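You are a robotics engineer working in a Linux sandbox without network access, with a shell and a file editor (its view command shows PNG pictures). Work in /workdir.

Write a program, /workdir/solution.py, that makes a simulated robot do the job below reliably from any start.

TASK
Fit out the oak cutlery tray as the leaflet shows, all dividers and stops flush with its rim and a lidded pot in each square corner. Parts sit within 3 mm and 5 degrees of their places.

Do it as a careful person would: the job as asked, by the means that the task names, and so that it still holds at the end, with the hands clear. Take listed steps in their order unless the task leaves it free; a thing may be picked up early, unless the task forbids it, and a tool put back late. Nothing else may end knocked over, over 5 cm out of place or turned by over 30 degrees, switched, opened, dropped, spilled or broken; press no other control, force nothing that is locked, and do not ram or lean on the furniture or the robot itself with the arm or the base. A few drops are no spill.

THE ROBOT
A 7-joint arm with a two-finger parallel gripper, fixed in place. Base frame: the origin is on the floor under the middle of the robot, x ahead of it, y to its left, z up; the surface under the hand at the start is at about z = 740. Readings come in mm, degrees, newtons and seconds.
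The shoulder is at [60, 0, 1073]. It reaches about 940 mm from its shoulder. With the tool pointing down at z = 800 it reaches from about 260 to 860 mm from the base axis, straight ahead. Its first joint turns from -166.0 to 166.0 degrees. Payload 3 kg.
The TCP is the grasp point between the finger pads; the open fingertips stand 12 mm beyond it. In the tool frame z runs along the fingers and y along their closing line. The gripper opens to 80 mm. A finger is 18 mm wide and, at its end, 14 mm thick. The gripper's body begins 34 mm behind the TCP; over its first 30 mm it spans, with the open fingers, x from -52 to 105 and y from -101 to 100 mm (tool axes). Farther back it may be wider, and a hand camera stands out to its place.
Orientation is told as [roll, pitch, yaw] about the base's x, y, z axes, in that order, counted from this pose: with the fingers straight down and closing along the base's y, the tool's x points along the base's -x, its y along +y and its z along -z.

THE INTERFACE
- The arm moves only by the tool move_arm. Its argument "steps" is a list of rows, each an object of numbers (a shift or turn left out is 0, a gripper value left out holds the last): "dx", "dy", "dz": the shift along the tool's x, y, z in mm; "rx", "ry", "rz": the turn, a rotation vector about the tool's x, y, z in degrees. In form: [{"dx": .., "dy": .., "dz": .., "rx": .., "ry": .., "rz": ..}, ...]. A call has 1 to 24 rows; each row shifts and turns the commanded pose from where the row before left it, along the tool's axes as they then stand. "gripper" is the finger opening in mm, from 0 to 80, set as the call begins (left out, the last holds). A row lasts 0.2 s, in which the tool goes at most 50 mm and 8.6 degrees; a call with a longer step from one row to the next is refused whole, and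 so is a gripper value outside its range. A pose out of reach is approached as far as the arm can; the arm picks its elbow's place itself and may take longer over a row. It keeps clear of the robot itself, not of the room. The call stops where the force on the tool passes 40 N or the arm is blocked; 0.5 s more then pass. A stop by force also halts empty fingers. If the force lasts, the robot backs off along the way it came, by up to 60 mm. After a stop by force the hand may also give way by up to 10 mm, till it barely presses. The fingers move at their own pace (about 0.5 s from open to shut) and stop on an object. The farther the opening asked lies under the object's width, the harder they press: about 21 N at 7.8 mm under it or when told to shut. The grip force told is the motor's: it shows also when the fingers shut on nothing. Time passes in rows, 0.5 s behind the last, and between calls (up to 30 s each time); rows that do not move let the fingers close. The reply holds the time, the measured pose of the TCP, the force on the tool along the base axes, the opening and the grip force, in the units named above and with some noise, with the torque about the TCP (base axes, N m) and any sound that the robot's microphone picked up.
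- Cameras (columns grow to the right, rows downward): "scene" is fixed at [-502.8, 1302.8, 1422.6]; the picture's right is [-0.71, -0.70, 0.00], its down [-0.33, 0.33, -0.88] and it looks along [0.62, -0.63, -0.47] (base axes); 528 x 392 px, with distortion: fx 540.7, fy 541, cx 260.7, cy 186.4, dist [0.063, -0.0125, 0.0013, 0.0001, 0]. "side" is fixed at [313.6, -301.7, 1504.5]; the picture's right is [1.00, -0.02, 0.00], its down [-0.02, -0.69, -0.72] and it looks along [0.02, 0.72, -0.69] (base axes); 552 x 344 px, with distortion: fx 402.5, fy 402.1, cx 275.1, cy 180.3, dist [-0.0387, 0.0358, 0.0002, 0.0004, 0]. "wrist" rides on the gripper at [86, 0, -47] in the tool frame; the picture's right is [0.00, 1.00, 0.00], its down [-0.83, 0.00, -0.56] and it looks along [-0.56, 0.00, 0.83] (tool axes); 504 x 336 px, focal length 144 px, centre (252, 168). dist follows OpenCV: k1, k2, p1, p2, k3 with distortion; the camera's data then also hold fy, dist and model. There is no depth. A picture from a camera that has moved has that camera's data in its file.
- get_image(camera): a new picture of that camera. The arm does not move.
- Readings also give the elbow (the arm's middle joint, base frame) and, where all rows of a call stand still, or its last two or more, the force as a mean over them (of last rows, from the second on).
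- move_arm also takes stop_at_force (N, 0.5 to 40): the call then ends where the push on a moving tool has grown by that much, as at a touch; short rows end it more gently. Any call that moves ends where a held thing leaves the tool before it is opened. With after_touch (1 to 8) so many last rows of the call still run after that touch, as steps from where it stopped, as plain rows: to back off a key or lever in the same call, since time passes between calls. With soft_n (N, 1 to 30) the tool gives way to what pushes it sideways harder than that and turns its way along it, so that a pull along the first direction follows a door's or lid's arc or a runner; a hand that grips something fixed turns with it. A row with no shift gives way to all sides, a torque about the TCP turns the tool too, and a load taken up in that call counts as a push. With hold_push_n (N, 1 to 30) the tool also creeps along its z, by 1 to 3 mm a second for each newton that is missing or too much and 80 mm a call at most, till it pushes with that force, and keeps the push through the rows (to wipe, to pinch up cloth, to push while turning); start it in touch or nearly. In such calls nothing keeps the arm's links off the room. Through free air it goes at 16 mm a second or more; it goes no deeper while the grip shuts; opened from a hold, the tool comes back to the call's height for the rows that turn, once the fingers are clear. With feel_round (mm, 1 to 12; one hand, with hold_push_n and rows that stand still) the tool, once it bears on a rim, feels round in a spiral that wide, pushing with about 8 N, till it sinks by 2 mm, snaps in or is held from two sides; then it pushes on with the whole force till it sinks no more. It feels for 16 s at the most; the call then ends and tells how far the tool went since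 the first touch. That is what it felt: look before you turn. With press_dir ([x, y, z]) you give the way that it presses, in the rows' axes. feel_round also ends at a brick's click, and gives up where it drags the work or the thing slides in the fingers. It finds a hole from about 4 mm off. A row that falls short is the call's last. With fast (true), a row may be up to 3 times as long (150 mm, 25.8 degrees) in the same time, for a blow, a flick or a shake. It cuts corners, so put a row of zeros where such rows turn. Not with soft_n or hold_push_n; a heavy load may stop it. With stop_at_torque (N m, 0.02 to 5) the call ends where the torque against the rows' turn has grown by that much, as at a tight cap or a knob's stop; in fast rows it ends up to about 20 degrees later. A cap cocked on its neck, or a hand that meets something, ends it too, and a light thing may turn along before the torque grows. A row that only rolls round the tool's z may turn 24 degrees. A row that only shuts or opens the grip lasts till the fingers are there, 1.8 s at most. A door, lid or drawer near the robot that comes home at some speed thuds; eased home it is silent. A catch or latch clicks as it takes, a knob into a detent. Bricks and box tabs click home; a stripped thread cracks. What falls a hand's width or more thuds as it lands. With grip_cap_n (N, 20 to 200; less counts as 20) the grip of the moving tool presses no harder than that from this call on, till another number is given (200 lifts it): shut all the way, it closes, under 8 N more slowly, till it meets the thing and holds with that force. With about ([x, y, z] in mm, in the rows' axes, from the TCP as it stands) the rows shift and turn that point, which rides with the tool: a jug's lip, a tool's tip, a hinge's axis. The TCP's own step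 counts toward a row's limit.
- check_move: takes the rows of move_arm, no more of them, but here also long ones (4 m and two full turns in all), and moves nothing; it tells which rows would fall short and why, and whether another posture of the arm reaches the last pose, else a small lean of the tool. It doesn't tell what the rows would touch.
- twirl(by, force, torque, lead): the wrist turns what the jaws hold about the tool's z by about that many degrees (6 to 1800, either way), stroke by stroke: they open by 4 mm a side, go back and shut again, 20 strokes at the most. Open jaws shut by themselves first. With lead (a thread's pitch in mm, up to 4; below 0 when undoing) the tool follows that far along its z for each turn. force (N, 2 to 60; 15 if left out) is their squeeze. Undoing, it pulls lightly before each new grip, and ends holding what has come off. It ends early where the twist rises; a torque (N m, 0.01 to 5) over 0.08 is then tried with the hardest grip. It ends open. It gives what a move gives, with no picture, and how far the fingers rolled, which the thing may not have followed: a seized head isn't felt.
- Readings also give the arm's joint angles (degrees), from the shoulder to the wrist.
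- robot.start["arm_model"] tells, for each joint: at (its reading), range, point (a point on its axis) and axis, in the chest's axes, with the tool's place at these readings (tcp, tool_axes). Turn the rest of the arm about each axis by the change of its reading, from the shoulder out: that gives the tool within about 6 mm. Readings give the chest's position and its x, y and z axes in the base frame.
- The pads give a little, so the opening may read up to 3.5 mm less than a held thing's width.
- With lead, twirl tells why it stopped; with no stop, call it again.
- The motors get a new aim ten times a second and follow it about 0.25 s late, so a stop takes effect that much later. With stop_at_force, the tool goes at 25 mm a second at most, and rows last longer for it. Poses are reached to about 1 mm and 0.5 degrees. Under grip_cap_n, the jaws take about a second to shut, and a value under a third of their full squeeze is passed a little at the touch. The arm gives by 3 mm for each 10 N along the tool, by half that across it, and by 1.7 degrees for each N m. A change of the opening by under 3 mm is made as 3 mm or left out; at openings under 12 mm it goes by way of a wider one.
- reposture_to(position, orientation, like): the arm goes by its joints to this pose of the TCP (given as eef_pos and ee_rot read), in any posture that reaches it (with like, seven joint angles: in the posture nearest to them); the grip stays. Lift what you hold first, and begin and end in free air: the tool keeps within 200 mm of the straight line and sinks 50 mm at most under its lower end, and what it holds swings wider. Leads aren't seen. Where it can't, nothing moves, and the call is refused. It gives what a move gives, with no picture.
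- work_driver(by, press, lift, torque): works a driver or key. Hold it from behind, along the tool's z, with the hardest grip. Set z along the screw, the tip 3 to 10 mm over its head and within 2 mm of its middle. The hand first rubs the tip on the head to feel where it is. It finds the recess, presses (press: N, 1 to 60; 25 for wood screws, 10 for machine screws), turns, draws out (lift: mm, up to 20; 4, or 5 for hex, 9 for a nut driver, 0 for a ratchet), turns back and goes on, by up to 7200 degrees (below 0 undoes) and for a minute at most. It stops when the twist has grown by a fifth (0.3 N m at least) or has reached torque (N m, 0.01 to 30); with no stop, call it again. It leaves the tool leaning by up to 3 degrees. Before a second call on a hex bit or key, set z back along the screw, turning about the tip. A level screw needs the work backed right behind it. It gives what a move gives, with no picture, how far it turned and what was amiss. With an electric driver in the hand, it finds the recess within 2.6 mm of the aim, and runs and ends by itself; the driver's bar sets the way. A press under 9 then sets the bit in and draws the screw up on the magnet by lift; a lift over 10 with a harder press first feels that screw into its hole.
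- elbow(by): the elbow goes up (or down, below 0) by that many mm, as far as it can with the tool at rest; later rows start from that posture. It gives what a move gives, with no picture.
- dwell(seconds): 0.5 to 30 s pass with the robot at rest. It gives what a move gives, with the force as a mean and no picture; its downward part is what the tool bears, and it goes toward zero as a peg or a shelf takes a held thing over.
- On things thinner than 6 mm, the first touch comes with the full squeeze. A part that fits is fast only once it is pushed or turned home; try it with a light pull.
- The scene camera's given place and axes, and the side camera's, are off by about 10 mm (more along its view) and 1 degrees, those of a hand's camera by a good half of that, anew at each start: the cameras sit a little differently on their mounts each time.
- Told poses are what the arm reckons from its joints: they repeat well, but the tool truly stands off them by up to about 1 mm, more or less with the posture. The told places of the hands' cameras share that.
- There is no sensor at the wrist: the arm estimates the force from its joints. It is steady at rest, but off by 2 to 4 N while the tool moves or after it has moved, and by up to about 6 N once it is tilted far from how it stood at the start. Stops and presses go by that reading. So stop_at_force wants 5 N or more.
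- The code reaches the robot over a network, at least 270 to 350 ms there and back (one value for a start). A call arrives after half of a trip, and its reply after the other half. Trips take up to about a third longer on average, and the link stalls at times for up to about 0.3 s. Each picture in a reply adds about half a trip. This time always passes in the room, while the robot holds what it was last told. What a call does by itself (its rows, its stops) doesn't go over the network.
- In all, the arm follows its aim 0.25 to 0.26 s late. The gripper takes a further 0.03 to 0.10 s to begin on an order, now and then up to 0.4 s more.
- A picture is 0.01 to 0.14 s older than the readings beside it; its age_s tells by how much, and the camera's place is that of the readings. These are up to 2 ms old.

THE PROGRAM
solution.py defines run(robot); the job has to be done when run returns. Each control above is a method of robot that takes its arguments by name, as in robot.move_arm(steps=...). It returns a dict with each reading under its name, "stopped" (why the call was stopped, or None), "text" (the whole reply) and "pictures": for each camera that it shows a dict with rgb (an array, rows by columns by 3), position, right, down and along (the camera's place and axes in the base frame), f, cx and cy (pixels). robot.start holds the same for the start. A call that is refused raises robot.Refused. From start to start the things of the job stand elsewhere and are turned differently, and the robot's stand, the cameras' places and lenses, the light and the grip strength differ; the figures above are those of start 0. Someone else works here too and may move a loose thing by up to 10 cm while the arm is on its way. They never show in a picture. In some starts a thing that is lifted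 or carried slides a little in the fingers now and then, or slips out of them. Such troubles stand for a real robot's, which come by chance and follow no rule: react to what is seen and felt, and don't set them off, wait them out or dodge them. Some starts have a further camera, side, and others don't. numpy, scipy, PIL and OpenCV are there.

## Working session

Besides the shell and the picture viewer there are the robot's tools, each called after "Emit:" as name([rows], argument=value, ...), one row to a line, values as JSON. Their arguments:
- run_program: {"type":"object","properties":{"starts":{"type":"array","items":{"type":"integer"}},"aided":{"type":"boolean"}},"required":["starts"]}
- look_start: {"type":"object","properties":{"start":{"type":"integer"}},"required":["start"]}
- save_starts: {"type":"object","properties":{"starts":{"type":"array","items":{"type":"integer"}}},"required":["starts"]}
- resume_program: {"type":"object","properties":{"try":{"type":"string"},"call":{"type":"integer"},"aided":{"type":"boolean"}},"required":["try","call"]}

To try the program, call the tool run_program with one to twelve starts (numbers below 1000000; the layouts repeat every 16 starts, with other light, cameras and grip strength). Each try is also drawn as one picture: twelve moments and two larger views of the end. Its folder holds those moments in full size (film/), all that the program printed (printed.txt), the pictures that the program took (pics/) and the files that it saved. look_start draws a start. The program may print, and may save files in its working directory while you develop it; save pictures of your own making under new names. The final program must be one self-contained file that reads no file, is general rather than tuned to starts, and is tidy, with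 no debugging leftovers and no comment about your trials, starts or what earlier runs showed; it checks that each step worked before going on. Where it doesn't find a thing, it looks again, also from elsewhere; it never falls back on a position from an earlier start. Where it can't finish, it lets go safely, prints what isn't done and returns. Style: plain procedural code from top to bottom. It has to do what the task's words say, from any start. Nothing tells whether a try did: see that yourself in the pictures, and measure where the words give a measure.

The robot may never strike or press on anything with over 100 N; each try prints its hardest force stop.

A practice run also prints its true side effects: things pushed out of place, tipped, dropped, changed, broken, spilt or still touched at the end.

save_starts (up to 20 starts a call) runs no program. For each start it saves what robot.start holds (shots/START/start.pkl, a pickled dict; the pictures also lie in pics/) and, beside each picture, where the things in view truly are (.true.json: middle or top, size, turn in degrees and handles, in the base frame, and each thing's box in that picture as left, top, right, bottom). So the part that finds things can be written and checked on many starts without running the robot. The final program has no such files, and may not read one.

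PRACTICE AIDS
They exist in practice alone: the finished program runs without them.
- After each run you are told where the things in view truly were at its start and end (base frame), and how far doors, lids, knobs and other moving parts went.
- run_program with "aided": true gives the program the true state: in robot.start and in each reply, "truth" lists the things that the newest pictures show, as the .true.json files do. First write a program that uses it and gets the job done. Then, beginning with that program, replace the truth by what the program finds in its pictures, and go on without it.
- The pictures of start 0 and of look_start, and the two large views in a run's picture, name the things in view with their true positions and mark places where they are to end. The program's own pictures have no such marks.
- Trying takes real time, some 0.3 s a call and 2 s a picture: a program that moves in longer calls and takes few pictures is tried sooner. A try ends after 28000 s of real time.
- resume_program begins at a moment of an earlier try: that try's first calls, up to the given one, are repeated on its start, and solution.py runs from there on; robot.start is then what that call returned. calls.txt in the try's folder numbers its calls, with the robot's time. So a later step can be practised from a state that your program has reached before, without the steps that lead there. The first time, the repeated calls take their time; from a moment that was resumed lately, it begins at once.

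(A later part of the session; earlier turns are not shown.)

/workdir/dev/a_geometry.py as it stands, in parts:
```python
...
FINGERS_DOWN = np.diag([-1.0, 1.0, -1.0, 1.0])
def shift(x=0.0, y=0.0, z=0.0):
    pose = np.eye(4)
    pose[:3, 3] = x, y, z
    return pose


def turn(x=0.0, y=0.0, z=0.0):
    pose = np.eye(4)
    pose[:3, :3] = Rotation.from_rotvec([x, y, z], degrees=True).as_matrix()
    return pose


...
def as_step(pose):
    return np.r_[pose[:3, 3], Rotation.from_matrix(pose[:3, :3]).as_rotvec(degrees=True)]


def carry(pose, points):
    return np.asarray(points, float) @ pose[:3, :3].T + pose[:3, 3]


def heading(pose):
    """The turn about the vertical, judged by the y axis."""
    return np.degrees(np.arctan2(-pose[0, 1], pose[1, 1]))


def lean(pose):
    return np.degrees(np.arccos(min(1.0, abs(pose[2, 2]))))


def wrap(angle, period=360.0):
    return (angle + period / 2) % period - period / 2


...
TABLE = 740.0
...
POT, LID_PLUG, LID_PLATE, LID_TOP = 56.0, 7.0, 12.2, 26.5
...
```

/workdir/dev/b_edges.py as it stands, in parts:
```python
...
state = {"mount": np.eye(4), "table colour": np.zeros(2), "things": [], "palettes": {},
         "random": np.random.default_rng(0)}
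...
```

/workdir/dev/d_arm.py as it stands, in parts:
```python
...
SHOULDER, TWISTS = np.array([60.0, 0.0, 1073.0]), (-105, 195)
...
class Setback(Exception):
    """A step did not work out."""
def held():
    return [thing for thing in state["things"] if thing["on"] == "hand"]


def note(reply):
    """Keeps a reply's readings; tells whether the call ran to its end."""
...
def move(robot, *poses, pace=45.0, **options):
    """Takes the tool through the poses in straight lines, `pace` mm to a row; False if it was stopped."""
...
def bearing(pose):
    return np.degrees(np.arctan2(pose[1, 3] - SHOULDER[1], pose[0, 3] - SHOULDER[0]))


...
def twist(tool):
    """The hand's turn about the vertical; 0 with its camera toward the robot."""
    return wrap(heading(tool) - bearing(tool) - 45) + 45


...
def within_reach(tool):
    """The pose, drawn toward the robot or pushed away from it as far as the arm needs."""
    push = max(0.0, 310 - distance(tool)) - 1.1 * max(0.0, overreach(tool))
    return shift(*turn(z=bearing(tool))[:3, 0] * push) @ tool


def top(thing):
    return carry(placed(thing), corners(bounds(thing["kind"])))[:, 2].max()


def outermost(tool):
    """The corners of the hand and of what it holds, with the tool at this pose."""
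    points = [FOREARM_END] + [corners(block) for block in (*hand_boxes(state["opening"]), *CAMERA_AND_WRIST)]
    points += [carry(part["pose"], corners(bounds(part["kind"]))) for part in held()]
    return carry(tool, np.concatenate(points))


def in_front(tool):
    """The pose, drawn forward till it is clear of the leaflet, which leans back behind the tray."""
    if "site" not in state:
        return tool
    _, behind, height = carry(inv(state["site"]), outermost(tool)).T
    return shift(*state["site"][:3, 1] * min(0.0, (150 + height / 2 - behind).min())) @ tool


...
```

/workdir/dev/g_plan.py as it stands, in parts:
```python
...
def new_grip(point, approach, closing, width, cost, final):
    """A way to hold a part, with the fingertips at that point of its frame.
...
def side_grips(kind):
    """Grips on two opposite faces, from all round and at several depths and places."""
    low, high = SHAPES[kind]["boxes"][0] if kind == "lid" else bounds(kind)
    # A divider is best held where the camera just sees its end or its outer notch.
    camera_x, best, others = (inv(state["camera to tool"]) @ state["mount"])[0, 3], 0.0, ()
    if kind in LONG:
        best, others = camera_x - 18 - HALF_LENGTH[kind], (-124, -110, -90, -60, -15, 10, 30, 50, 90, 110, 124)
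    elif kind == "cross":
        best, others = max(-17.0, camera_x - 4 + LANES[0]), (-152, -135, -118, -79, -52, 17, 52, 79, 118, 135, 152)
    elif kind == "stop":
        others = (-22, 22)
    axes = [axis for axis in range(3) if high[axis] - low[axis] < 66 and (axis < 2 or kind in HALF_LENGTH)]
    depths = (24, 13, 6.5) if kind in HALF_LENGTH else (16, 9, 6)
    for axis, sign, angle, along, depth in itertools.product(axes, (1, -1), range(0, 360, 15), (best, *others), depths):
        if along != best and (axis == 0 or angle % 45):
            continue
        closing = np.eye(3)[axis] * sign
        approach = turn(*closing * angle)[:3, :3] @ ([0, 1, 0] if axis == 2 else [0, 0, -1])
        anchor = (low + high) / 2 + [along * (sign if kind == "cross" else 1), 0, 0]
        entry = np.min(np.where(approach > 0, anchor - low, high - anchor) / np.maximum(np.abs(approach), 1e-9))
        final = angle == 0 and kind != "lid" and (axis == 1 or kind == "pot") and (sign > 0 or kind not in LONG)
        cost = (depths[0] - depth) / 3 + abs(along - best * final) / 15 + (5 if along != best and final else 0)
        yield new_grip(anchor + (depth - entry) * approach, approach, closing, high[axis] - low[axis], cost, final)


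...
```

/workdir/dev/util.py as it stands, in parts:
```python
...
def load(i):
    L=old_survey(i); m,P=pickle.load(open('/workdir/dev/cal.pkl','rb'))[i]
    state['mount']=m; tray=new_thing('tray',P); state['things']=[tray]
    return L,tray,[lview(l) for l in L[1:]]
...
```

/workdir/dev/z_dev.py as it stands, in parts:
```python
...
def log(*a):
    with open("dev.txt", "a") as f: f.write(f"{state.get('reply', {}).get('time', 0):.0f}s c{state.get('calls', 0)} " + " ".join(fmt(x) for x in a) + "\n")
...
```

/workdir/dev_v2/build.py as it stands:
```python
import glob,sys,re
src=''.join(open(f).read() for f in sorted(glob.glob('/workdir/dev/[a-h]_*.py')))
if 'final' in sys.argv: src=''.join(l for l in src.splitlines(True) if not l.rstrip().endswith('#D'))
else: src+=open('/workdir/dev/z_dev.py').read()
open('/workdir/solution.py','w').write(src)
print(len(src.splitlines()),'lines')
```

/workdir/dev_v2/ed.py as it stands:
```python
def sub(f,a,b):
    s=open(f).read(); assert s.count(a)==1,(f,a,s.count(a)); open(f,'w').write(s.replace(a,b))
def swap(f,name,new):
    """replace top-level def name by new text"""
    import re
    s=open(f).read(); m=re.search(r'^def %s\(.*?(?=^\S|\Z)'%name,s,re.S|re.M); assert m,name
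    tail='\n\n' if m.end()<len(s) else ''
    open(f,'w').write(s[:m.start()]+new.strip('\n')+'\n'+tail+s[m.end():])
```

Emit:
run_program(starts=[20,23,32,33,34,35], aided=true)

```text
start 20: the program ran to its end; ended at 441 s after 277 calls; force stops 0; side effects: none; picture: runs/017_start20/film.png
truly, at the start (base frame, mm): cross divider middle [421.0, -598.0, 766.0], turned -45.0 degrees; housed divider middle [785.0, -194.0, 766.0], turned -135.0 degrees; plain divider middle [719.0, -260.0, 766.0], turned -135.0 degrees; plain divider middle [818.0, -161.0, 766.0], turned -135.0 degrees; housed divider middle [752.0, -226.0, 766.0], turned -135.0 degrees; lane stop middle [262.0, -544.0, 766.0], turned -135.0 degrees; walnut pot middle [469.0, -758.0, 768.0], turned 45.0 degrees; pot lid middle [258.0, -772.0, 753.0], turned -134.0 degrees; lane stop middle [194.0, -612.0, 766.0], turned -135.0 degrees; walnut pot middle [379.0, -703.0, 768.0], turned 158.0 degrees; pot lid middle [231.0, -661.0, 753.0], turned -121.0 degrees; oak cutlery tray middle [569.0, -428.0, 765.0], turned -135.0 degrees
truly, at the end (base frame, mm): cross divider middle [138.0, -716.0, 904.0], turned 52.0 degrees; housed divider middle [785.0, -194.0, 766.0], turned -135.0 degrees; plain divider middle [719.0, -260.0, 766.0], turned -135.0 degrees; plain divider middle [818.0, -161.0, 766.0], turned -135.0 degrees; housed divider middle [752.0, -226.0, 766.0], turned -135.0 degrees; lane stop middle [251.0, -557.0, 766.0], turned -134.0 degrees; walnut pot middle [469.0, -758.0, 768.0], turned 45.0 degrees; pot lid middle [258.0, -772.0, 753.0], turned -134.0 degrees; lane stop middle [194.0, -612.0, 766.0], turned -135.0 degrees; walnut pot middle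 [379.0, -703.0, 768.0], turned 158.0 degrees; pot lid middle [231.0, -661.0, 753.0], turned -121.0 degrees
cross divider: it slipped out of the fingers
cross divider: the arm fell short
cross divider: the arm fell short
cross divider: the arm fell short
cross divider: the arm fell short
cross divider: the arm fell short
cross divider: the fingers did not get hold of it
cross divider: the arm fell short
cross divider: the arm fell short
cross divider: the arm fell short
cross divider: the arm fell short
Not fitted: cross divider

start 23: the program ran to its end; ended at 452 s after 298 calls; force stops 0; side effects: none; picture: runs/017_start23/film.png
truly, at the start (base frame, mm): cross divider middle [457.0, 351.0, 766.0], turned 45.0 degrees; housed divider middle [52.0, 714.0, 766.0], turned -45.0 degrees; plain divider middle [118.0, 648.0, 766.0], turned -45.0 degrees; plain divider middle [19.0, 747.0, 766.0], turned -45.0 degrees; housed divider middle [85.0, 681.0, 766.0], turned -45.0 degrees; lane stop middle [403.0, 191.0, 766.0], turned -45.0 degrees; walnut pot middle [530.0, 339.0, 768.0], turned 5.0 degrees; pot lid middle [471.0, 229.0, 753.0], turned 159.0 degrees; lane stop middle [470.0, 124.0, 766.0], turned -45.0 degrees; walnut pot middle [639.0, 438.0, 768.0], turned 40.0 degrees; pot lid middle [623.0, 186.0, 753.0], turned -6.0 degrees; oak cutlery tray middle [286.0, 499.0, 765.0], turned -45.0 degrees
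truly, at the end (base frame, mm): cross divider middle [632.0, 291.0, 904.0], turned 163.0 degrees; housed divider middle [52.0, 714.0, 766.0], turned -45.0 degrees; plain divider middle [118.0, 648.0, 766.0], turned -45.0 degrees; plain divider middle [19.0, 747.0, 766.0], turned -45.0 degrees; housed divider middle [85.0, 681.0, 766.0], turned -45.0 degrees; lane stop middle [403.0, 191.0, 766.0], turned -45.0 degrees; walnut pot middle [532.0, 339.0, 768.0], turned 5.0 degrees; pot lid middle [471.0, 229.0, 753.0], turned 159.0 degrees; lane stop middle [470.0, 124.0, 766.0], turned -45.0 degrees; walnut pot middle [639.0, 438.0, 768.0], turned 40.0 degrees; pot lid middle [623.0, 186.0, 753.0], turned -6.0 degrees
cross divider: it slipped out of the fingers
cross divider: the arm fell short
cross divider: the arm fell short
cross divider: the arm fell short
cross divider: the arm fell short
cross divider: the arm fell short
cross divider: the arm fell short
cross divider: the arm fell short
cross divider: the arm fell short
cross divider: the arm fell short
cross divider: the arm fell short
Not fitted: cross divider

start 32: the program ran to its end; ended at 294 s after 152 calls; force stops 0; side effects: none; picture: runs/017_start32/film.png
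truly, at the start (base frame, mm): cross divider middle [457.0, 351.0, 766.0], turned 45.0 degrees; housed divider middle [52.0, 714.0, 766.0], turned -45.0 degrees; plain divider middle [118.0, 648.0, 766.0], turned -45.0 degrees; plain divider middle [19.0, 747.0, 766.0], turned -45.0 degrees; housed divider middle [85.0, 681.0, 766.0], turned -45.0 degrees; lane stop middle [403.0, 191.0, 766.0], turned -45.0 degrees; walnut pot middle [566.0, 276.0, 768.0], turned 7.0 degrees; pot lid middle [481.0, 216.0, 753.0], turned -37.0 degrees; lane stop middle [470.0, 124.0, 766.0], turned -45.0 degrees; walnut pot middle [677.0, 246.0, 768.0], turned 94.0 degrees; pot lid middle [579.0, 114.0, 753.0], turned 126.0 degrees; oak cutlery tray middle [286.0, 499.0, 765.0], turned -45.0 degrees
truly, at the end (base frame, mm): cross divider middle [335.0, 547.0, 768.0], turned 135.0 degrees; housed divider middle [52.0, 714.0, 766.0], turned -45.0 degrees; plain divider middle [118.0, 648.0, 766.0], turned -45.0 degrees; plain divider middle [19.0, 747.0, 766.0], turned -45.0 degrees; housed divider middle [85.0, 681.0, 766.0], turned -45.0 degrees; lane stop middle [403.0, 191.0, 766.0], turned -45.0 degrees; walnut pot middle [566.0, 276.0, 768.0], turned 7.0 degrees; pot lid middle [481.0, 216.0, 753.0], turned -37.0 degrees; lane stop middle [470.0, 124.0, 766.0], turned -45.0 degrees; walnut pot middle [677.0, 246.0, 768.0], turned 94.0 degrees; pot lid middle [579.0, 114.0, 753.0], turned 126.0 degrees; oak cutlery tray middle [286.0, 499.0, 765.0], turned -45.0 degrees; leaflet middle [500.0, 763.0, 873.0], turned -62.0 degrees
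cross divider: it slipped out of the fingers
The tray is fitted out.

start 33: the program ran to its end; ended at 743 s after 320 calls; force stops 0; side effects: none; picture: runs/017_start33/film.png
truly, at the start (base frame, mm): cross divider middle [671.0, -175.0, 766.0], turned 0.0 degrees; housed divider middle [642.0, 369.0, 766.0], turned -90.0 degrees; plain divider middle [642.0, 275.0, 766.0], turned -90.0 degrees; plain divider middle [642.0, 415.0, 766.0], turned -90.0 degrees; housed divider middle [642.0, 322.0, 766.0], turned -90.0 degrees; lane stop middle [520.0, -250.0, 766.0], turned -90.0 degrees; walnut pot middle [811.0, -366.0, 768.0], turned -56.0 degrees; pot lid middle [546.0, -440.0, 753.0], turned -35.0 degrees; lane stop middle [520.0, -345.0, 766.0], turned -90.0 degrees; walnut pot middle [704.0, -287.0, 768.0], turned -40.0 degrees; pot lid middle [715.0, -390.0, 753.0], turned 140.0 degrees
truly, at the end (base frame, mm): cross divider middle [700.0, -434.0, 744.0], turned 151.0 degrees; housed divider middle [642.0, 369.0, 766.0], turned -90.0 degrees; plain divider middle [642.0, 275.0, 766.0], turned -90.0 degrees; plain divider middle [642.0, 415.0, 766.0], turned -90.0 degrees; housed divider middle [642.0, 322.0, 766.0], turned -90.0 degrees; lane stop middle [520.0, -250.0, 766.0], turned -90.0 degrees; walnut pot middle [811.0, -366.0, 768.0], turned -56.0 degrees; pot lid middle [546.0, -440.0, 753.0], turned -35.0 degrees; lane stop middle [520.0, -345.0, 766.0], turned -90.0 degrees; walnut pot middle [704.0, -287.0, 768.0], turned -40.0 degrees; pot lid middle [725.0, -383.0, 753.0], turned 153.0 degrees; oak cutlery tray middle [645.0, 46.0, 765.0], turned -85.0 degrees
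cross divider: it slipped out of the fingers
cross divider: the fingers did not get hold of it
cross divider: the fingers did not get hold of it
cross divider: the fingers did not get hold of it
cross divider: the fingers did not get hold of it
cross divider: the fingers did not get hold of it
cross divider: the fingers did not get hold of it
cross divider: the fingers did not get hold of it
cross divider: the fingers did not get hold of it
cross divider: the fingers did not get hold of it
cross divider: the fingers did not get hold of it
Not fitted: cross divider

start 34: the program ran to its end; ended at 429 s after 300 calls; force stops 0; side effects: none; picture: runs/017_start34/film.png
truly, at the start (base frame, mm): cross divider middle [528.0, 421.0, 766.0], turned 45.0 degrees; housed divider middle [123.0, 785.0, 766.0], turned -45.0 degrees; plain divider middle [189.0, 719.0, 766.0], turned -45.0 degrees; plain divider middle [90.0, 818.0, 766.0], turned -45.0 degrees; housed divider middle [156.0, 752.0, 766.0], turned -45.0 degrees; lane stop middle [474.0, 262.0, 766.0], turned -45.0 degrees; walnut pot middle [657.0, 130.0, 768.0], turned -21.0 degrees; pot lid middle [731.0, 463.0, 753.0], turned -168.0 degrees; lane stop middle [541.0, 194.0, 766.0], turned -45.0 degrees; walnut pot middle [553.0, 324.0, 768.0], turned 101.0 degrees; pot lid middle [611.0, 399.0, 753.0], turned 107.0 degrees
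truly, at the end (base frame, mm): cross divider middle [646.0, 250.0, 904.0], turned -21.0 degrees; housed divider middle [123.0, 785.0, 766.0], turned -45.0 degrees; plain divider middle [189.0, 719.0, 766.0], turned -45.0 degrees; plain divider middle [90.0, 818.0, 766.0], turned -45.0 degrees; housed divider middle [156.0, 752.0, 766.0], turned -45.0 degrees; lane stop middle [474.0, 262.0, 766.0], turned -45.0 degrees; walnut pot middle [657.0, 130.0, 768.0], turned -21.0 degrees; pot lid middle [731.0, 463.0, 753.0], turned -168.0 degrees; lane stop middle [541.0, 194.0, 766.0], turned -45.0 degrees; walnut pot middle [566.0, 317.0, 768.0], turned 99.0 degrees; pot lid middle [611.0, 399.0, 753.0], turned 107.0 degrees
cross divider: it slipped out of the fingers
cross divider: the arm fell short
cross divider: the arm fell short
cross divider: the arm fell short
cross divider: the arm fell short
cross divider: the arm fell short
cross divider: the arm fell short
cross divider: the arm fell short
cross divider: the arm fell short
cross divider: the arm fell short
cross divider: the arm fell short
Not fitted: cross divider

start 35: the program ran to its end; ended at 280 s after 143 calls; force stops 0; side effects: none; picture: runs/017_start35/film.png
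truly, at the start (base frame, mm): cross divider middle [528.0, 421.0, 766.0], turned 45.0 degrees; housed divider middle [123.0, 785.0, 766.0], turned -45.0 degrees; plain divider middle [189.0, 719.0, 766.0], turned -45.0 degrees; plain divider middle [90.0, 818.0, 766.0], turned -45.0 degrees; housed divider middle [156.0, 752.0, 766.0], turned -45.0 degrees; lane stop middle [474.0, 262.0, 766.0], turned -45.0 degrees; walnut pot middle [647.0, 297.0, 768.0], turned -78.0 degrees; pot lid middle [578.0, 369.0, 753.0], turned -23.0 degrees; lane stop middle [541.0, 194.0, 766.0], turned -45.0 degrees; walnut pot middle [719.0, 367.0, 768.0], turned -116.0 degrees; pot lid middle [689.0, 172.0, 753.0], turned -23.0 degrees; oak cutlery tray middle [357.0, 569.0, 765.0], turned -45.0 degrees
truly, at the end (base frame, mm): cross divider middle [406.0, 617.0, 768.0], turned 135.0 degrees; housed divider middle [123.0, 785.0, 766.0], turned -45.0 degrees; plain divider middle [189.0, 719.0, 766.0], turned -45.0 degrees; plain divider middle [90.0, 818.0, 766.0], turned -45.0 degrees; housed divider middle [156.0, 752.0, 766.0], turned -45.0 degrees; lane stop middle [474.0, 262.0, 766.0], turned -45.0 degrees; walnut pot middle [647.0, 297.0, 768.0], turned -78.0 degrees; pot lid middle [578.0, 369.0, 753.0], turned -23.0 degrees; lane stop middle [541.0, 194.0, 766.0], turned -45.0 degrees; walnut pot middle [719.0, 367.0, 768.0], turned -116.0 degrees; pot lid middle [689.0, 172.0, 753.0], turned -23.0 degrees; oak cutlery tray middle [357.0, 569.0, 765.0], turned -45.0 degrees; leaflet middle [606.0, 769.0, 873.0], turned -39.0 degrees
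cross divider: it slipped out of the fingers
The tray is fitted out.
```

```bash
cd /workdir/runs; for s in 20 23 34; do echo == $s; sed -n '/INJECTED/,$p' 017_start$s/dev.txt | cut -c1-260 | head -42; done
```

```text
== 20
146s c77 INJECTED DROP cross [450.80 -568.10 848.00]
152s c78 stopped: injected drop [-0.10 0.20 1.40] [451.00 -568.10 848.10]
152s c78 SETBACK cross it slipped out of the fingers
178s c91 again cross 24 [465.96 -574.58 815.72 0.20 -0.02 -23.80]
178s c91    variants [[3.25 0.01] [-3.25 -0.01] [-3.25 -0.01] [3.25 0.01]]
178s c91    locate [0.25 0.25 0.24 0.22] 0.55
178s c91 found True [434.52 -594.76 762.17 85.22 -32.13 -32.21] up 0.01 [cross divider [-0.04 0.32 -0.36] -41.00 90]
178s c91 plan cross 20 []
178s c91    detour 24 10 69.18 [52.00 3.00 22.00 -0.00 127.28 -127.28] 44.00 [155.06 -731.36 904.50 -30.37 -86.23 -30.37] 0.53 17.09 90.00 -45.17
198s c95 pre-grasp cross 28 0.51 [-0.20 -0.11 -0.22 0.01 0.01 0.03]
203s c97 gripped 43.40 [0.08 0.10 -0.11 -0.10 -0.24 0.14]
216s c101 elbow [-10.80 94.40 -85.60 112.60 -20.50 5.90 116.30] [-0.28 -0.18 -0.49 0.30 0.04 0.03]
223s c109    fits [[0.61 [-0.55 -0.10 0.41]] [0.57 [-0.56 -0.09 0.41]]]
228s c111 set down [0.01 0.70 -0.19 0.23 0.41 0.08] [1.20 -0.80 2.10]
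231s c113 plan cross 458 [6 9 10 12 13 13 15 16]
237s c115 elbow [-2.70 15.00 -73.90 106.70 -92.50 50.10 117.20] [0.18 0.31 -0.80 -0.13 0.00 -0.02]
239s c117 elbow [-12.90 9.70 -60.60 106.80 -96.70 55.00 116.70] [0.08 -0.01 -0.41 -0.23 0.00 -0.12]
244s c119 elbow [-3.40 61.10 -107.10 113.10 -57.40 -6.70 114.60] [0.14 0.16 -0.08 -0.06 -0.07 -0.15]
248s c121 elbow [-9.00 33.40 -77.00 118.60 33.00 -30.50 5.20] [-0.39 0.14 -0.32 -0.19 -0.07 0.12]
251s c123 elbow [-8.30 37.50 -87.20 122.30 3.20 -32.60 35.10] [-0.21 7.34 -0.86 7.28 0.16 0.13]
253s c125 elbow [-8.30 37.50 -87.20 122.30 3.20 -32.60 35.10] [-0.35 18.53 2.75 20.14 0.06 0.28]
255s c127 elbow [-8.10 36.50 -87.30 122.50 2.10 -32.60 34.70] [-0.34 28.12 10.08 32.60 0.44 0.32]
258s c129 elbow [-8.10 36.50 -87.30 122.50 2.10 -32.60 34.70] [-0.60 34.38 22.70 45.37 0.39 0.53]
260s c131 elbow [-8.10 35.80 -87.30 122.70 1.50 -33.00 34.60] [-1.81 36.43 37.41 57.73 0.37 0.74]
262s c133 elbow [-8.10 35.80 -87.30 122.70 1.50 -33.00 34.60] [-1.81 36.50 37.48 57.73 0.37 0.74]
264s c135 elbow [-8.10 34.00 -85.80 123.20 3.60 -32.90 31.30] [-381.51 36.37 34.18 57.72 0.88 1.27]
264s c135 SETBACK cross the arm fell short
264s c135 plan cross 458 [6 9 10 12 13 13 15 16]
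267s c137 elbow [-8.00 33.90 -85.90 123.10 3.60 -32.80 31.20] [-0.39 -0.03 -0.31 0.10 -0.00 0.00]
269s c139 elbow [-8.00 33.90 -85.90 123.10 3.60 -32.80 31.20] [-0.39 -0.03 -0.31 0.10 -0.00 0.00]
271s c141 elbow [-7.80 33.90 -86.00 123.30 3.60 -32.90 31.10] [0.31 10.14 -1.34 11.54 0.17 0.35]
273s c143 elbow [-7.80 30.60 -84.10 123.60 5.90 -33.00 25.70] [0.92 20.17 0.83 22.58 0.90 0.52]
276s c145 elbow [-7.40 29.20 -84.30 123.80 4.90 -32.60 25.40] [1.35 29.19 7.67 33.72 1.70 1.24]
278s c147 elbow [-7.10 28.30 -84.50 124.20 4.10 -33.00 25.10] [0.78 36.45 17.06 44.67 1.77 1.51]
280s c149 elbow [-6.80 27.30 -84.70 124.40 3.10 -32.80 24.70] [1.23 40.40 30.69 55.71 2.49 1.83]
282s c151 elbow [-6.80 27.30 -84.70 124.40 3.10 -32.80 24.70] [1.33 40.34 30.61 55.71 2.49 1.83]
284s c153 elbow [-6.10 26.90 -85.00 125.10 3.20 -32.70 24.60] [-378.76 41.56 26.74 55.70 3.01 2.38]
284s c153 SETBACK cross the arm fell short
284s c153 plan cross 458 [6 9 10 12 13 13 15 16]
287s c155 elbow [-6.10 26.90 -85.00 125.10 3.20 -32.60 24.60] [0.00 -0.00 0.00 0.10 -0.00 0.00]
289s c157 elbow [-6.10 26.90 -85.00 125.10 3.20 -32.60 24.60] [0.00 0.00 0.00 0.10 -0.00 0.00]
292s c159 elbow [-8.00 22.50 -82.60 124.80 0.60 -32.60 22.20] [-2.67 7.43 -0.28 9.02 1.53 0.72]
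== 23
148s c77 INJECTED DROP cross [418.40 404.70 846.80]
154s c78 stopped: injected drop [-0.10 -1.70 1.30] [418.50 404.60 846.80]
154s c78 SETBACK cross it slipped out of the fingers
181s c91 again cross 24 [421.16 417.46 815.37 0.05 -0.06 78.30]
181s c91    variants [[4.64 0.03] [-4.64 -0.03] [-4.64 -0.03] [4.64 0.03]]
181s c91    locate [0.24 0.24 0.23 0.17] 0.55
181s c91 found True [464.30 388.54 762.67 80.53 45.98 53.16] up 0.03 [cross divider [-0.99 1.25 -0.30] 64.00 89]
181s c91 plan cross 12 []
181s c91    detour 12 10 72.25 [152.00 -8.00 22.00 -0.00 127.28 -127.28] 44.00 [640.46 312.70 904.50 55.82 -76.88 55.82] 4.44 17.24 90.00 -44.50
200s c95 pre-grasp cross 28 0.44 [-0.96 -0.02 0.12 0.02 0.20 0.08]
205s c97 gripped 43.40 [0.04 0.54 0.54 -0.16 -0.21 -0.30]
219s c101 elbow [109.70 85.40 -94.40 128.30 -32.00 -1.00 115.50] [0.27 0.51 0.98 -0.24 0.08 -0.15]
226s c109    fits [[0.34 [1.60 -1.26 -0.45]] [0.66 [-0.21 0.22 0.30]]]
231s c111 set down [1.56 0.07 -0.16 0.06 -0.01 -0.14] [-0.80 -0.80 3.10]
235s c113 plan cross 456 [6 9 10 12 13 13 15 16]
239s c115 elbow [134.20 39.80 -110.10 120.80 -78.30 31.60 118.60] [-0.17 0.12 0.46 0.04 -0.17 -0.08]
241s c117 elbow [134.20 39.90 -110.10 120.80 -78.20 31.50 118.60] [0.04 0.37 0.58 0.14 -0.07 -0.08]
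246s c119 elbow [119.30 67.40 -109.90 133.50 -9.40 -13.10 69.80] [-0.16 0.79 0.75 0.05 0.02 -0.17]
249s c121 elbow [121.90 41.00 -100.60 135.40 17.30 -32.30 25.90] [-0.69 -0.20 0.57 -0.14 0.04 0.05]
251s c123 elbow [120.50 44.80 -103.30 136.40 7.20 -32.80 37.50] [-1.29 10.12 -0.13 11.85 -0.42 -0.32]
254s c125 elbow [119.90 46.40 -104.20 136.30 4.10 -32.60 41.40] [-3.38 20.06 4.84 24.64 -0.86 -0.62]
256s c127 elbow [119.90 46.40 -104.20 136.30 4.10 -32.60 41.40] [-4.99 28.65 13.79 37.53 -1.27 -0.83]
258s c129 elbow [120.40 45.30 -104.60 136.50 3.00 -32.60 41.00] [-5.64 33.75 25.97 49.92 -0.92 -0.86]
260s c131 elbow [120.40 45.30 -104.60 136.70 3.00 -32.80 41.00] [-6.67 34.05 40.06 62.81 -1.25 -0.80]
263s c133 elbow [120.40 45.30 -104.60 136.70 3.00 -32.80 41.00] [-6.67 34.05 40.06 62.81 -1.25 -0.81]
265s c135 elbow [120.40 45.20 -104.20 137.00 3.10 -32.80 41.20] [-384.64 34.83 40.41 62.91 -0.98 -0.37]
265s c135 SETBACK cross the arm fell short
265s c135 plan cross 456 [6 9 10 12 13 13 15 16]
267s c137 elbow [120.90 44.10 -104.00 136.80 4.60 -32.60 38.90] [-0.09 -0.05 -0.31 0.00 0.01 0.02]
270s c139 elbow [120.90 44.10 -104.00 136.80 4.60 -32.60 38.90] [-0.09 -0.05 -0.31 0.00 0.00 0.01]
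272s c141 elbow [120.70 44.50 -104.20 136.90 3.90 -32.60 39.80] [-0.78 10.61 -0.25 12.49 -0.23 -0.15]
274s c143 elbow [120.70 44.50 -104.20 136.90 3.90 -32.60 39.80] [-1.44 20.63 4.24 25.07 -0.44 -0.26]
276s c145 elbow [120.70 44.50 -104.20 137.10 3.90 -32.80 39.80] [-1.42 28.24 12.32 37.65 -0.64 -0.33]
279s c147 elbow [121.30 43.40 -104.70 137.30 2.70 -32.80 39.40] [-1.06 33.19 23.67 49.84 -0.00 -0.26]
281s c149 elbow [121.20 43.40 -104.60 137.30 2.80 -32.90 39.40] [-0.97 33.83 38.45 62.32 -0.16 -0.17]
283s c151 elbow [121.20 43.40 -104.60 137.30 2.80 -32.90 39.40] [-0.97 33.83 38.45 62.42 -0.16 -0.17]
286s c153 elbow [121.20 43.30 -104.30 137.80 2.90 -33.00 39.50] [-378.84 34.65 36.99 62.32 -0.01 0.18]
286s c153 SETBACK cross the arm fell short
286s c153 plan cross 456 [6 9 10 12 13 13 15 16]
288s c155 elbow [122.60 39.70 -103.20 137.30 8.40 -32.90 31.90] [0.19 0.62 0.51 0.00 0.01 -0.01]
290s c157 elbow [122.60 39.80 -103.20 137.30 8.40 -32.90 31.90] [0.19 0.41 0.58 0.10 0.00 -0.00]
293s c159 elbow [122.30 40.90 -103.70 137.40 6.40 -32.70 34.50] [0.35 10.21 0.12 12.56 0.07 0.13]
== 34
140s c77 INJECTED DROP cross [501.80 458.40 847.10]
145s c78 stopped: injected drop [-0.20 0.50 -1.00] [501.90 458.10 847.10]
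145s c78 SETBACK cross it slipped out of the fingers
170s c91 again cross 24 [504.03 463.35 815.21 0.33 0.08 66.20]
170s c91    variants [[3.63 -0.19] [-3.63 0.19] [-3.63 0.19] [3.63 -0.19]]
170s c91    locate [0.21 0.20 0.20 0.17] 0.48
170s c91 found True [548.47 434.71 765.25 94.06 43.10 36.89] up -0.19 [cross divider [-0.06 0.13 -1.10] 50.00 102]
170s c91 plan cross 16 []
170s c91    detour 16 10 67.96 [79.00 3.00 22.00 -0.00 127.28 -127.28] 44.00 [655.19 270.63 904.50 52.89 -78.28 52.89] 10.90 9.33 90.00 -45.19
190s c95 pre-grasp cross 28 0.54 [-0.36 -0.64 -0.06 0.09 -0.05 0.29]
195s c97 gripped 43.40 [0.34 -0.21 -0.09 -0.05 -0.13 0.18]
208s c101 elbow [109.00 93.60 -87.30 131.20 -21.40 -0.30 116.00] [-0.55 -0.30 -0.56 0.09 -0.03 0.11]
215s c109    fits [[0.65 [-0.47 0.33 0.17]] [0.60 [-0.47 0.33 0.18]]]
219s c111 set down [-0.22 -0.60 0.27 0.02 0.11 -0.07] [0.30 3.10 -0.50]
222s c113 plan cross 444 [13 15 16 16 17 18 19 19]
228s c115 elbow [154.40 17.30 -120.70 122.10 -91.90 52.20 118.20] [0.91 0.59 -0.35 -0.02 0.18 -0.19]
231s c117 elbow [154.20 17.40 -120.60 122.10 -91.80 52.10 118.30] [0.91 0.50 -0.31 -0.02 0.08 -0.15]
236s c119 elbow [117.70 65.00 -116.30 129.10 -56.10 -7.70 110.70] [0.05 -0.18 0.01 -0.18 -0.11 -0.15]
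240s c121 elbow [121.30 34.30 -94.00 132.60 43.50 -31.70 -1.70] [0.59 0.16 -0.05 -0.05 0.11 -0.16]
242s c123 elbow [118.80 43.20 -105.20 138.40 2.60 -33.10 39.40] [0.25 4.86 -0.82 5.18 -0.01 0.11]
244s c125 elbow [119.30 42.70 -105.70 138.60 2.00 -32.60 39.00] [1.30 14.30 0.16 16.51 0.62 -0.08]
246s c127 elbow [119.30 42.70 -105.70 138.60 2.00 -32.60 39.00] [1.35 23.75 5.57 27.84 0.63 0.03]
249s c129 elbow [119.40 41.90 -105.90 138.60 1.30 -32.80 38.80] [2.07 30.05 14.23 38.76 0.90 0.29]
251s c131 elbow [119.30 41.90 -105.70 138.70 1.40 -32.90 38.80] [3.09 34.66 25.79 50.18 0.89 0.42]
253s c133 elbow [120.50 39.50 -105.70 138.80 3.00 -32.90 35.40] [3.11 35.41 39.34 61.00 1.25 0.93]
255s c135 elbow [120.50 39.50 -105.70 138.80 3.00 -32.90 35.40] [3.11 35.41 39.34 60.90 1.25 0.93]
257s c137 elbow [120.00 40.90 -105.50 139.00 2.70 -32.80 37.00] [-345.89 36.60 38.37 61.50 1.24 0.95]
257s c137 SETBACK cross the arm fell short
257s c137 plan cross 444 [13 15 16 16 17 18 19 19]
259s c139 elbow [121.40 37.70 -104.40 138.70 8.30 -32.80 29.70] [0.27 -0.02 0.21 0.00 0.00 -0.01]
261s c141 elbow [121.40 37.70 -104.40 138.70 8.30 -32.80 29.80] [0.27 -0.12 0.19 -0.10 0.00 -0.01]
264s c143 elbow [120.40 39.70 -105.70 138.90 2.80 -33.00 35.80] [1.00 10.28 -0.26 11.80 0.27 0.32]
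266s c145 elbow [120.80 39.30 -106.00 139.10 2.50 -32.70 35.80] [2.95 19.99 3.28 24.09 0.99 0.81]
268s c147 elbow [120.80 38.80 -106.10 139.20 1.70 -33.10 35.40] [4.37 28.74 11.35 35.90 1.58 0.64]
270s c149 elbow [121.30 38.30 -106.50 139.30 1.40 -32.70 35.30] [6.24 33.61 22.49 48.19 2.15 1.17]
272s c151 elbow [121.90 37.10 -106.10 139.30 3.70 -32.70 32.40] [7.21 35.16 36.86 60.39 2.34 1.35]
274s c153 elbow [121.90 37.00 -106.10 139.30 3.70 -32.70 32.40] [7.21 35.16 36.86 60.49 2.34 1.36]
276s c155 elbow [121.60 37.60 -106.30 139.50 2.10 -32.60 34.30] [-341.29 35.77 35.79 60.49 2.71 1.77]
276s c155 SETBACK cross the arm fell short
276s c155 plan cross 444 [13 15 16 16 17 18 19 19]
278s c157 elbow [123.20 34.50 -105.50 139.30 7.60 -32.60 27.20] [-0.33 -0.01 0.08 0.00 -0.00 0.00]
280s c159 elbow [123.20 34.50 -105.50 139.30 7.60 -32.60 27.30] [-0.23 -0.01 0.09 -0.10 0.00 -0.01]
```

```bash
cd /workdir/runs; sed -n '/INJECTED/,$p' 017_start33/dev.txt | cut -c1-240 | grep -v 'variants\|again' | head -50
```

```text
143s c77 INJECTED DROP cross [681.70 -114.00 846.60]
149s c78 stopped: injected drop [0.90 0.60 1.30] [681.80 -114.00 846.70]
149s c78 SETBACK cross it slipped out of the fingers
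175s c91    locate [0.15 0.15 0.15 0.14] 0.51
175s c91 found True [688.79 -120.20 794.37 26.63 -112.64 -112.37] up -0.00 [cross divider [0.06 0.53 -0.32] 27.00 90]
175s c91 plan cross 42 []
175s c91    detour 50 10 58.08 [52.00 -8.00 22.00 90.00 -0.00 -0.00] 44.00 [635.60 -242.49 904.50 16.26 -88.93 16.26] 0.14 38.79 90.00 135.53
191s c94 pre-grasp cross 28 0.54 [0.17 0.19 -0.42 -0.02 -0.00 -0.15]
196s c96 gripped 28.10 [-0.07 0.81 0.46 0.08 0.17 -0.12]
199s c98 SETBACK cross the fingers did not get hold of it
225s c111    locate [0.14 0.13 0.13 0.13] 0.49
225s c111 found True [684.57 -113.19 794.36 26.54 -112.37 -112.67] up 0.00 [cross divider [-0.74 0.51 -0.41] 27.00 90]
225s c111 plan cross 36 []
225s c111    detour 40 10 58.68 [-79.00 -8.00 22.00 90.00 -0.00 -0.00] 44.00 [577.96 520.31 904.50 126.60 1.48 -126.60] 0.15 31.39 90.00 44.55
242s c115 pre-grasp cross 33 0.52 [0.03 -0.22 -0.42 -0.02 0.05 0.04]
247s c117 gripped 19.10 [0.05 0.18 0.40 0.06 -0.20 0.18]
250s c119 SETBACK cross the fingers did not get hold of it
276s c132    locate [0.14 0.14 0.14 0.13] 0.51
276s c132 found True [682.50 -111.15 794.16 24.13 -113.33 -114.66] up 0.01 [cross divider [-0.55 0.05 -0.41] 24.00 90]
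276s c132 plan cross 36 []
276s c132    detour 40 10 61.74 [79.00 -8.00 22.00 90.00 -0.00 -0.00] 44.00 [635.60 -242.49 904.50 16.26 -88.93 16.26] 0.66 36.82 90.00 135.53
293s c135 pre-grasp cross 38 0.47 [0.26 -0.04 -0.37 0.01 0.07 -0.01]
298s c137 gripped 19.10 [0.11 0.43 0.41 0.55 -0.16 0.87]
302s c139 SETBACK cross the fingers did not get hold of it
327s c152    locate [0.14 0.14 0.14 0.13] 0.48
327s c152 found True [683.59 -110.22 794.52 -88.38 -18.81 19.00] up 0.00 [cross divider [-0.60 0.14 -0.59] 24.00 90]
327s c152 plan cross 36 []
327s c152    detour 40 10 58.10 [-52.00 8.00 22.00 0.00 127.28 127.28] 44.00 [635.60 -242.49 904.50 115.98 21.21 -115.98] 0.20 35.23 90.00 135.53
344s c156 pre-grasp cross 43 0.53 [-0.15 -0.19 -0.28 -0.00 -0.06 -0.31]
349s c158 gripped 19.80 [-0.24 -0.85 0.57 0.08 0.12 0.17]
352s c160 SETBACK cross the fingers did not get hold of it
378s c173    locate [0.15 0.14 0.14 0.13] 0.48
378s c173 found True [685.57 -109.34 794.35 -88.35 -19.12 19.14] up 0.00 [cross divider [-0.48 0.30 -0.41] 24.00 90]
378s c173 plan cross 36 []
378s c173    detour 40 10 57.97 [79.00 8.00 22.00 0.00 127.28 127.28] 44.00 [577.96 520.31 904.50 1.06 -90.00 1.06] 0.17 29.11 90.00 44.55
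394s c177 pre-grasp cross 48 0.55 [-0.40 0.24 -0.74 -0.01 0.02 -0.17]
399s c179 gripped 19.10 [-0.52 0.42 0.94 0.06 -0.21 0.18]
402s c181 SETBACK cross the fingers did not get hold of it
428s c194    locate [0.15 0.15 0.15 0.14] 0.51
428s c194 found True [685.80 -113.30 794.26 -88.30 -18.56 18.69] up 0.01 [cross divider [0.06 0.16 -0.37] 24.00 90]
428s c194 plan cross 37 []
428s c194    detour 41 10 61.71 [-79.00 8.00 22.00 0.00 127.28 127.28] 44.00 [635.60 -242.49 904.50 115.98 21.21 -115.98] 0.30 36.68 90.00 135.53
444s c197 pre-grasp cross 53 0.47 [-0.18 -0.19 -0.50 0.01 0.01 -0.10]
449s c199 gripped 18.20 [-0.04 -0.49 0.55 0.41 -0.02 0.76]
452s c201 SETBACK cross the fingers did not get hold of it
478s c214    locate [0.14 0.14 0.14 0.13] 0.45
478s c214 found True [686.70 -110.29 794.15 -87.53 -17.14 17.97] up 0.02 [cross divider [-1.30 0.96 -0.65] 22.00 90]
478s c214 plan cross 33 []
478s c214    detour 37 10 66.17 [-52.00 8.00 22.00 0.00 127.28 127.28] 44.00 [635.60 -242.49 904.50 115.98 21.21 -115.98] 1.32 33.33 90.00 135.53
497s c218 pre-grasp cross 58 0.39 [-1.07 -0.16 0.09 -0.01 0.12 -0.19]
```

```bash
cd /workdir/dev; python3 - <<'EOF'
import pickle
start,calls=pickle.load(open('/workdir/runs/017_start20/calls.pkl','rb'))
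for j in start['arm_model']['joints'] if 'joints' in start['arm_model'] else start['arm_model']: print(j)
print(start['arm_model'].keys() if isinstance(start['arm_model'],dict) else '')
EOF
cat > /tmp/e.py <<'EOF'
exec(open('ed.py').read())
swap('d_arm.py','travel','''
def unwind(robot):
    """High above the table, takes the arm by its joints back to its usual posture, with the fingers down."""
    state["aim"] = state["tool"]
    move(robot, within_reach(shift(z=max(0.0, TABLE + 400 - state["aim"][2, 3])) @ state["aim"]), pace=20)
    angle = np.clip(bearing(state["tool"]), -140, 140)
    position = carry(shift(*SHOULDER) @ turn(z=angle), [400, 0, 100])
    note(robot.reposture_to(position=position.tolist(), orientation=[0, 0, wrap(angle + 30)], like=[angle, -10, 0, 110, 0, 70, -30]))
    state["aim"] = state["tool"]
    log("unwound", state["joints"])  #D


def route(start, target):
    """Poses from one to the other. A hand that leans far is set upright for the way."""
    stations = [np.r_[pose[:3, 3], twist(pose), as_step(turn(z=-heading(pose)) @ pose @ FINGERS_DOWN)[3:]]
                for pose in (start, target)]
    if max(lean(start), lean(target)) > 40 and np.abs(stations[1] - stations[0]).max() > 60:
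        stations[1:1] = [station * [1, 1, 1, 1, 0, 0, 0] for station in stations]
    poses = [start]
    for a, b in zip(stations, stations[1:]):
        for values in np.linspace(a, b, int(np.abs((b - a) / [80, 80, 80, 14, 14, 14, 14]).max()) + 2)[1:]:
            place = shift(*values[:3])
            poses.append(place @ turn(z=bearing(place) + values[3]) @ turn(*values[4:]) @ FINGERS_DOWN)
    return poses


def travel(robot, target, **options):
    """Goes to the pose above all known things and in front of the leaflet; with a load, low and gently."""
    level = max([TABLE + POT] + [top(t) for t in state["things"] if t["on"] != "hand"]) + (18 if held() else 70)
    path = [within_reach(shift(z=max(0.0, level - outermost(pose)[:, 2].min())) @ pose)
            for pose in route(state["aim"], target)]
    if len(path) > 2:
        path = path[:1] + [within_reach(in_front(pose)) for pose in path] + path[-1:]
    for stretch in [[pose] for pose in (*path, target)] if lean(state["aim"]) > 40 else [(*path, target)]:
        if not move(robot, *stretch, pace=20 if held() else 45, **options):
            raise Setback("the arm was stopped on its way")
        if norm((state["tool"] - state["aim"])[:3, 3]) > 15:
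            log("short", state["joints"], as_step(inv(state["aim"]) @ state["tool"]))  #D
            unwind(robot)
            raise Setback("the arm fell short")
        if abs(state["joints"][2]) > 70:
            note(robot.elbow(by=300))
            log("elbow", state["joints"], lean(state["tool"]))  #D
''')
sub('g_plan.py','''        yield new_grip(anchor + (depth - entry) * approach,''','''        yield new_grip(anchor + min(depth - entry, entry + 7) * approach,''')
EOF
python3 /tmp/e.py; python3 build.py
```

```text
at
range
point
axis
slides
tcp
tool_axes
dict_keys(['at', 'range', 'point', 'axis', 'slides', 'tcp', 'tool_axes'])
1739 lines
```

Emit:
run_program(starts=[20,23,33,34], aided=true)

```text
start 20: the program ran to its end; ended at 327 s after 146 calls; force stops 0; side effects: none; picture: runs/018_start20/film.png
truly, at the start (base frame, mm): cross divider middle [421.0, -598.0, 766.0], turned -45.0 degrees; housed divider middle [785.0, -194.0, 766.0], turned -135.0 degrees; plain divider middle [719.0, -260.0, 766.0], turned -135.0 degrees; plain divider middle [818.0, -161.0, 766.0], turned -135.0 degrees; housed divider middle [752.0, -226.0, 766.0], turned -135.0 degrees; lane stop middle [262.0, -544.0, 766.0], turned -135.0 degrees; walnut pot middle [469.0, -758.0, 768.0], turned 45.0 degrees; pot lid middle [258.0, -772.0, 753.0], turned -134.0 degrees; lane stop middle [194.0, -612.0, 766.0], turned -135.0 degrees; walnut pot middle [379.0, -703.0, 768.0], turned 158.0 degrees; pot lid middle [231.0, -661.0, 753.0], turned -121.0 degrees; oak cutlery tray middle [569.0, -428.0, 765.0], turned -135.0 degrees
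truly, at the end (base frame, mm): cross divider middle [955.0, -160.0, 744.0], turned -47.0 degrees; housed divider middle [785.0, -194.0, 766.0], turned -135.0 degrees; plain divider middle [719.0, -260.0, 766.0], turned -135.0 degrees; plain divider middle [818.0, -161.0, 766.0], turned -135.0 degrees; housed divider middle [752.0, -226.0, 766.0], turned -135.0 degrees; lane stop middle [262.0, -544.0, 766.0], turned -135.0 degrees; walnut pot middle [469.0, -758.0, 768.0], turned 45.0 degrees; pot lid middle [258.0, -772.0, 753.0], turned -134.0 degrees; lane stop middle [194.0, -612.0, 766.0], turned -135.0 degrees; walnut pot middle [379.0, -703.0, 768.0], turned 158.0 degrees; pot lid middle [231.0, -661.0, 753.0], turned -121.0 degrees
cross divider: it slipped out of the fingers
cross divider: the arm fell short
cross divider: the hand can't get at it
cross divider: the hand can't get at it
cross divider: the hand can't get at it
cross divider: the hand can't get at it
cross divider: the hand can't get at it
cross divider: the hand can't get at it
cross divider: the hand can't get at it
cross divider: the hand can't get at it
cross divider: the hand can't get at it
Not fitted: cross divider

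start 23: the program ran to its end; ended at 276 s after 136 calls; force stops 0; side effects: none; picture: runs/018_start23/film.png
truly, at the start (base frame, mm): cross divider middle [457.0, 351.0, 766.0], turned 45.0 degrees; housed divider middle [52.0, 714.0, 766.0], turned -45.0 degrees; plain divider middle [118.0, 648.0, 766.0], turned -45.0 degrees; plain divider middle [19.0, 747.0, 766.0], turned -45.0 degrees; housed divider middle [85.0, 681.0, 766.0], turned -45.0 degrees; lane stop middle [403.0, 191.0, 766.0], turned -45.0 degrees; walnut pot middle [530.0, 339.0, 768.0], turned 5.0 degrees; pot lid middle [471.0, 229.0, 753.0], turned 159.0 degrees; lane stop middle [470.0, 124.0, 766.0], turned -45.0 degrees; walnut pot middle [639.0, 438.0, 768.0], turned 40.0 degrees; pot lid middle [623.0, 186.0, 753.0], turned -6.0 degrees; oak cutlery tray middle [286.0, 499.0, 765.0], turned -45.0 degrees
truly, at the end (base frame, mm): cross divider middle [335.0, 546.0, 768.0], turned 135.0 degrees; housed divider middle [52.0, 714.0, 766.0], turned -45.0 degrees; plain divider middle [118.0, 648.0, 766.0], turned -45.0 degrees; plain divider middle [19.0, 747.0, 766.0], turned -45.0 degrees; housed divider middle [85.0, 681.0, 766.0], turned -45.0 degrees; lane stop middle [403.0, 191.0, 766.0], turned -45.0 degrees; walnut pot middle [530.0, 339.0, 768.0], turned 5.0 degrees; pot lid middle [471.0, 229.0, 753.0], turned 159.0 degrees; lane stop middle [470.0, 124.0, 766.0], turned -45.0 degrees; walnut pot middle [639.0, 438.0, 768.0], turned 40.0 degrees; pot lid middle [623.0, 186.0, 753.0], turned -6.0 degrees; oak cutlery tray middle [286.0, 499.0, 765.0], turned -45.0 degrees; leaflet middle [533.0, 729.0, 873.0], turned -57.0 degrees
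cross divider: it slipped out of the fingers
The tray is fitted out.

start 33: the program ran to its end; ended at 607 s after 288 calls; force stops 0; side effects: none; picture: runs/018_start33/film.png
truly, at the start (base frame, mm): cross divider middle [671.0, -175.0, 766.0], turned 0.0 degrees; housed divider middle [642.0, 369.0, 766.0], turned -90.0 degrees; plain divider middle [642.0, 275.0, 766.0], turned -90.0 degrees; plain divider middle [642.0, 415.0, 766.0], turned -90.0 degrees; housed divider middle [642.0, 322.0, 766.0], turned -90.0 degrees; lane stop middle [520.0, -250.0, 766.0], turned -90.0 degrees; walnut pot middle [811.0, -366.0, 768.0], turned -56.0 degrees; pot lid middle [546.0, -440.0, 753.0], turned -35.0 degrees; lane stop middle [520.0, -345.0, 766.0], turned -90.0 degrees; walnut pot middle [704.0, -287.0, 768.0], turned -40.0 degrees; pot lid middle [715.0, -390.0, 753.0], turned 140.0 degrees
truly, at the end (base frame, mm): cross divider middle [852.0, 519.0, 744.0], turned -4.0 degrees; housed divider middle [642.0, 369.0, 766.0], turned -90.0 degrees; plain divider middle [642.0, 275.0, 766.0], turned -90.0 degrees; plain divider middle [642.0, 415.0, 766.0], turned -90.0 degrees; housed divider middle [642.0, 322.0, 766.0], turned -90.0 degrees; lane stop middle [520.0, -250.0, 766.0], turned -90.0 degrees; walnut pot middle [811.0, -366.0, 768.0], turned -56.0 degrees; pot lid middle [546.0, -440.0, 753.0], turned -35.0 degrees; lane stop middle [520.0, -345.0, 766.0], turned -90.0 degrees; walnut pot middle [555.0, 519.0, 768.0], turned 76.0 degrees; pot lid middle [715.0, -390.0, 753.0], turned 140.0 degrees
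cross divider: it slipped out of the fingers
cross divider: it slipped out of the fingers
cross divider: it is no longer where it was
cross divider: the hand can't get at it
cross divider: the hand can't get at it
cross divider: the hand can't get at it
cross divider: the hand can't get at it
Not fitted: cross divider

start 34: the program ran to its end; ended at 677 s after 342 calls; force stops 0; side effects: none; picture: runs/018_start34/film.png
truly, at the start (base frame, mm): cross divider middle [528.0, 421.0, 766.0], turned 45.0 degrees; housed divider middle [123.0, 785.0, 766.0], turned -45.0 degrees; plain divider middle [189.0, 719.0, 766.0], turned -45.0 degrees; plain divider middle [90.0, 818.0, 766.0], turned -45.0 degrees; housed divider middle [156.0, 752.0, 766.0], turned -45.0 degrees; lane stop middle [474.0, 262.0, 766.0], turned -45.0 degrees; walnut pot middle [657.0, 130.0, 768.0], turned -21.0 degrees; pot lid middle [731.0, 463.0, 753.0], turned -168.0 degrees; lane stop middle [541.0, 194.0, 766.0], turned -45.0 degrees; walnut pot middle [553.0, 324.0, 768.0], turned 101.0 degrees; pot lid middle [611.0, 399.0, 753.0], turned 107.0 degrees
truly, at the end (base frame, mm): cross divider middle [404.0, 620.0, 768.0], turned 135.0 degrees; housed divider middle [123.0, 785.0, 766.0], turned -45.0 degrees; plain divider middle [189.0, 719.0, 766.0], turned -45.0 degrees; plain divider middle [90.0, 818.0, 766.0], turned -45.0 degrees; housed divider middle [156.0, 752.0, 766.0], turned -45.0 degrees; lane stop middle [474.0, 262.0, 766.0], turned -45.0 degrees; walnut pot middle [657.0, 130.0, 768.0], turned -21.0 degrees; pot lid middle [731.0, 463.0, 753.0], turned -168.0 degrees; lane stop middle [541.0, 194.0, 766.0], turned -44.0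 degrees; walnut pot middle [576.0, 251.0, 768.0], turned 56.0 degrees; pot lid middle [668.0, 300.0, 753.0], turned 87.0 degrees; oak cutlery tray middle [355.0, 572.0, 765.0], turned -45.0 degrees; leaflet middle [561.0, 857.0, 873.0], turned -59.0 degrees
cross divider: it slipped out of the fingers
The tray is fitted out.
```

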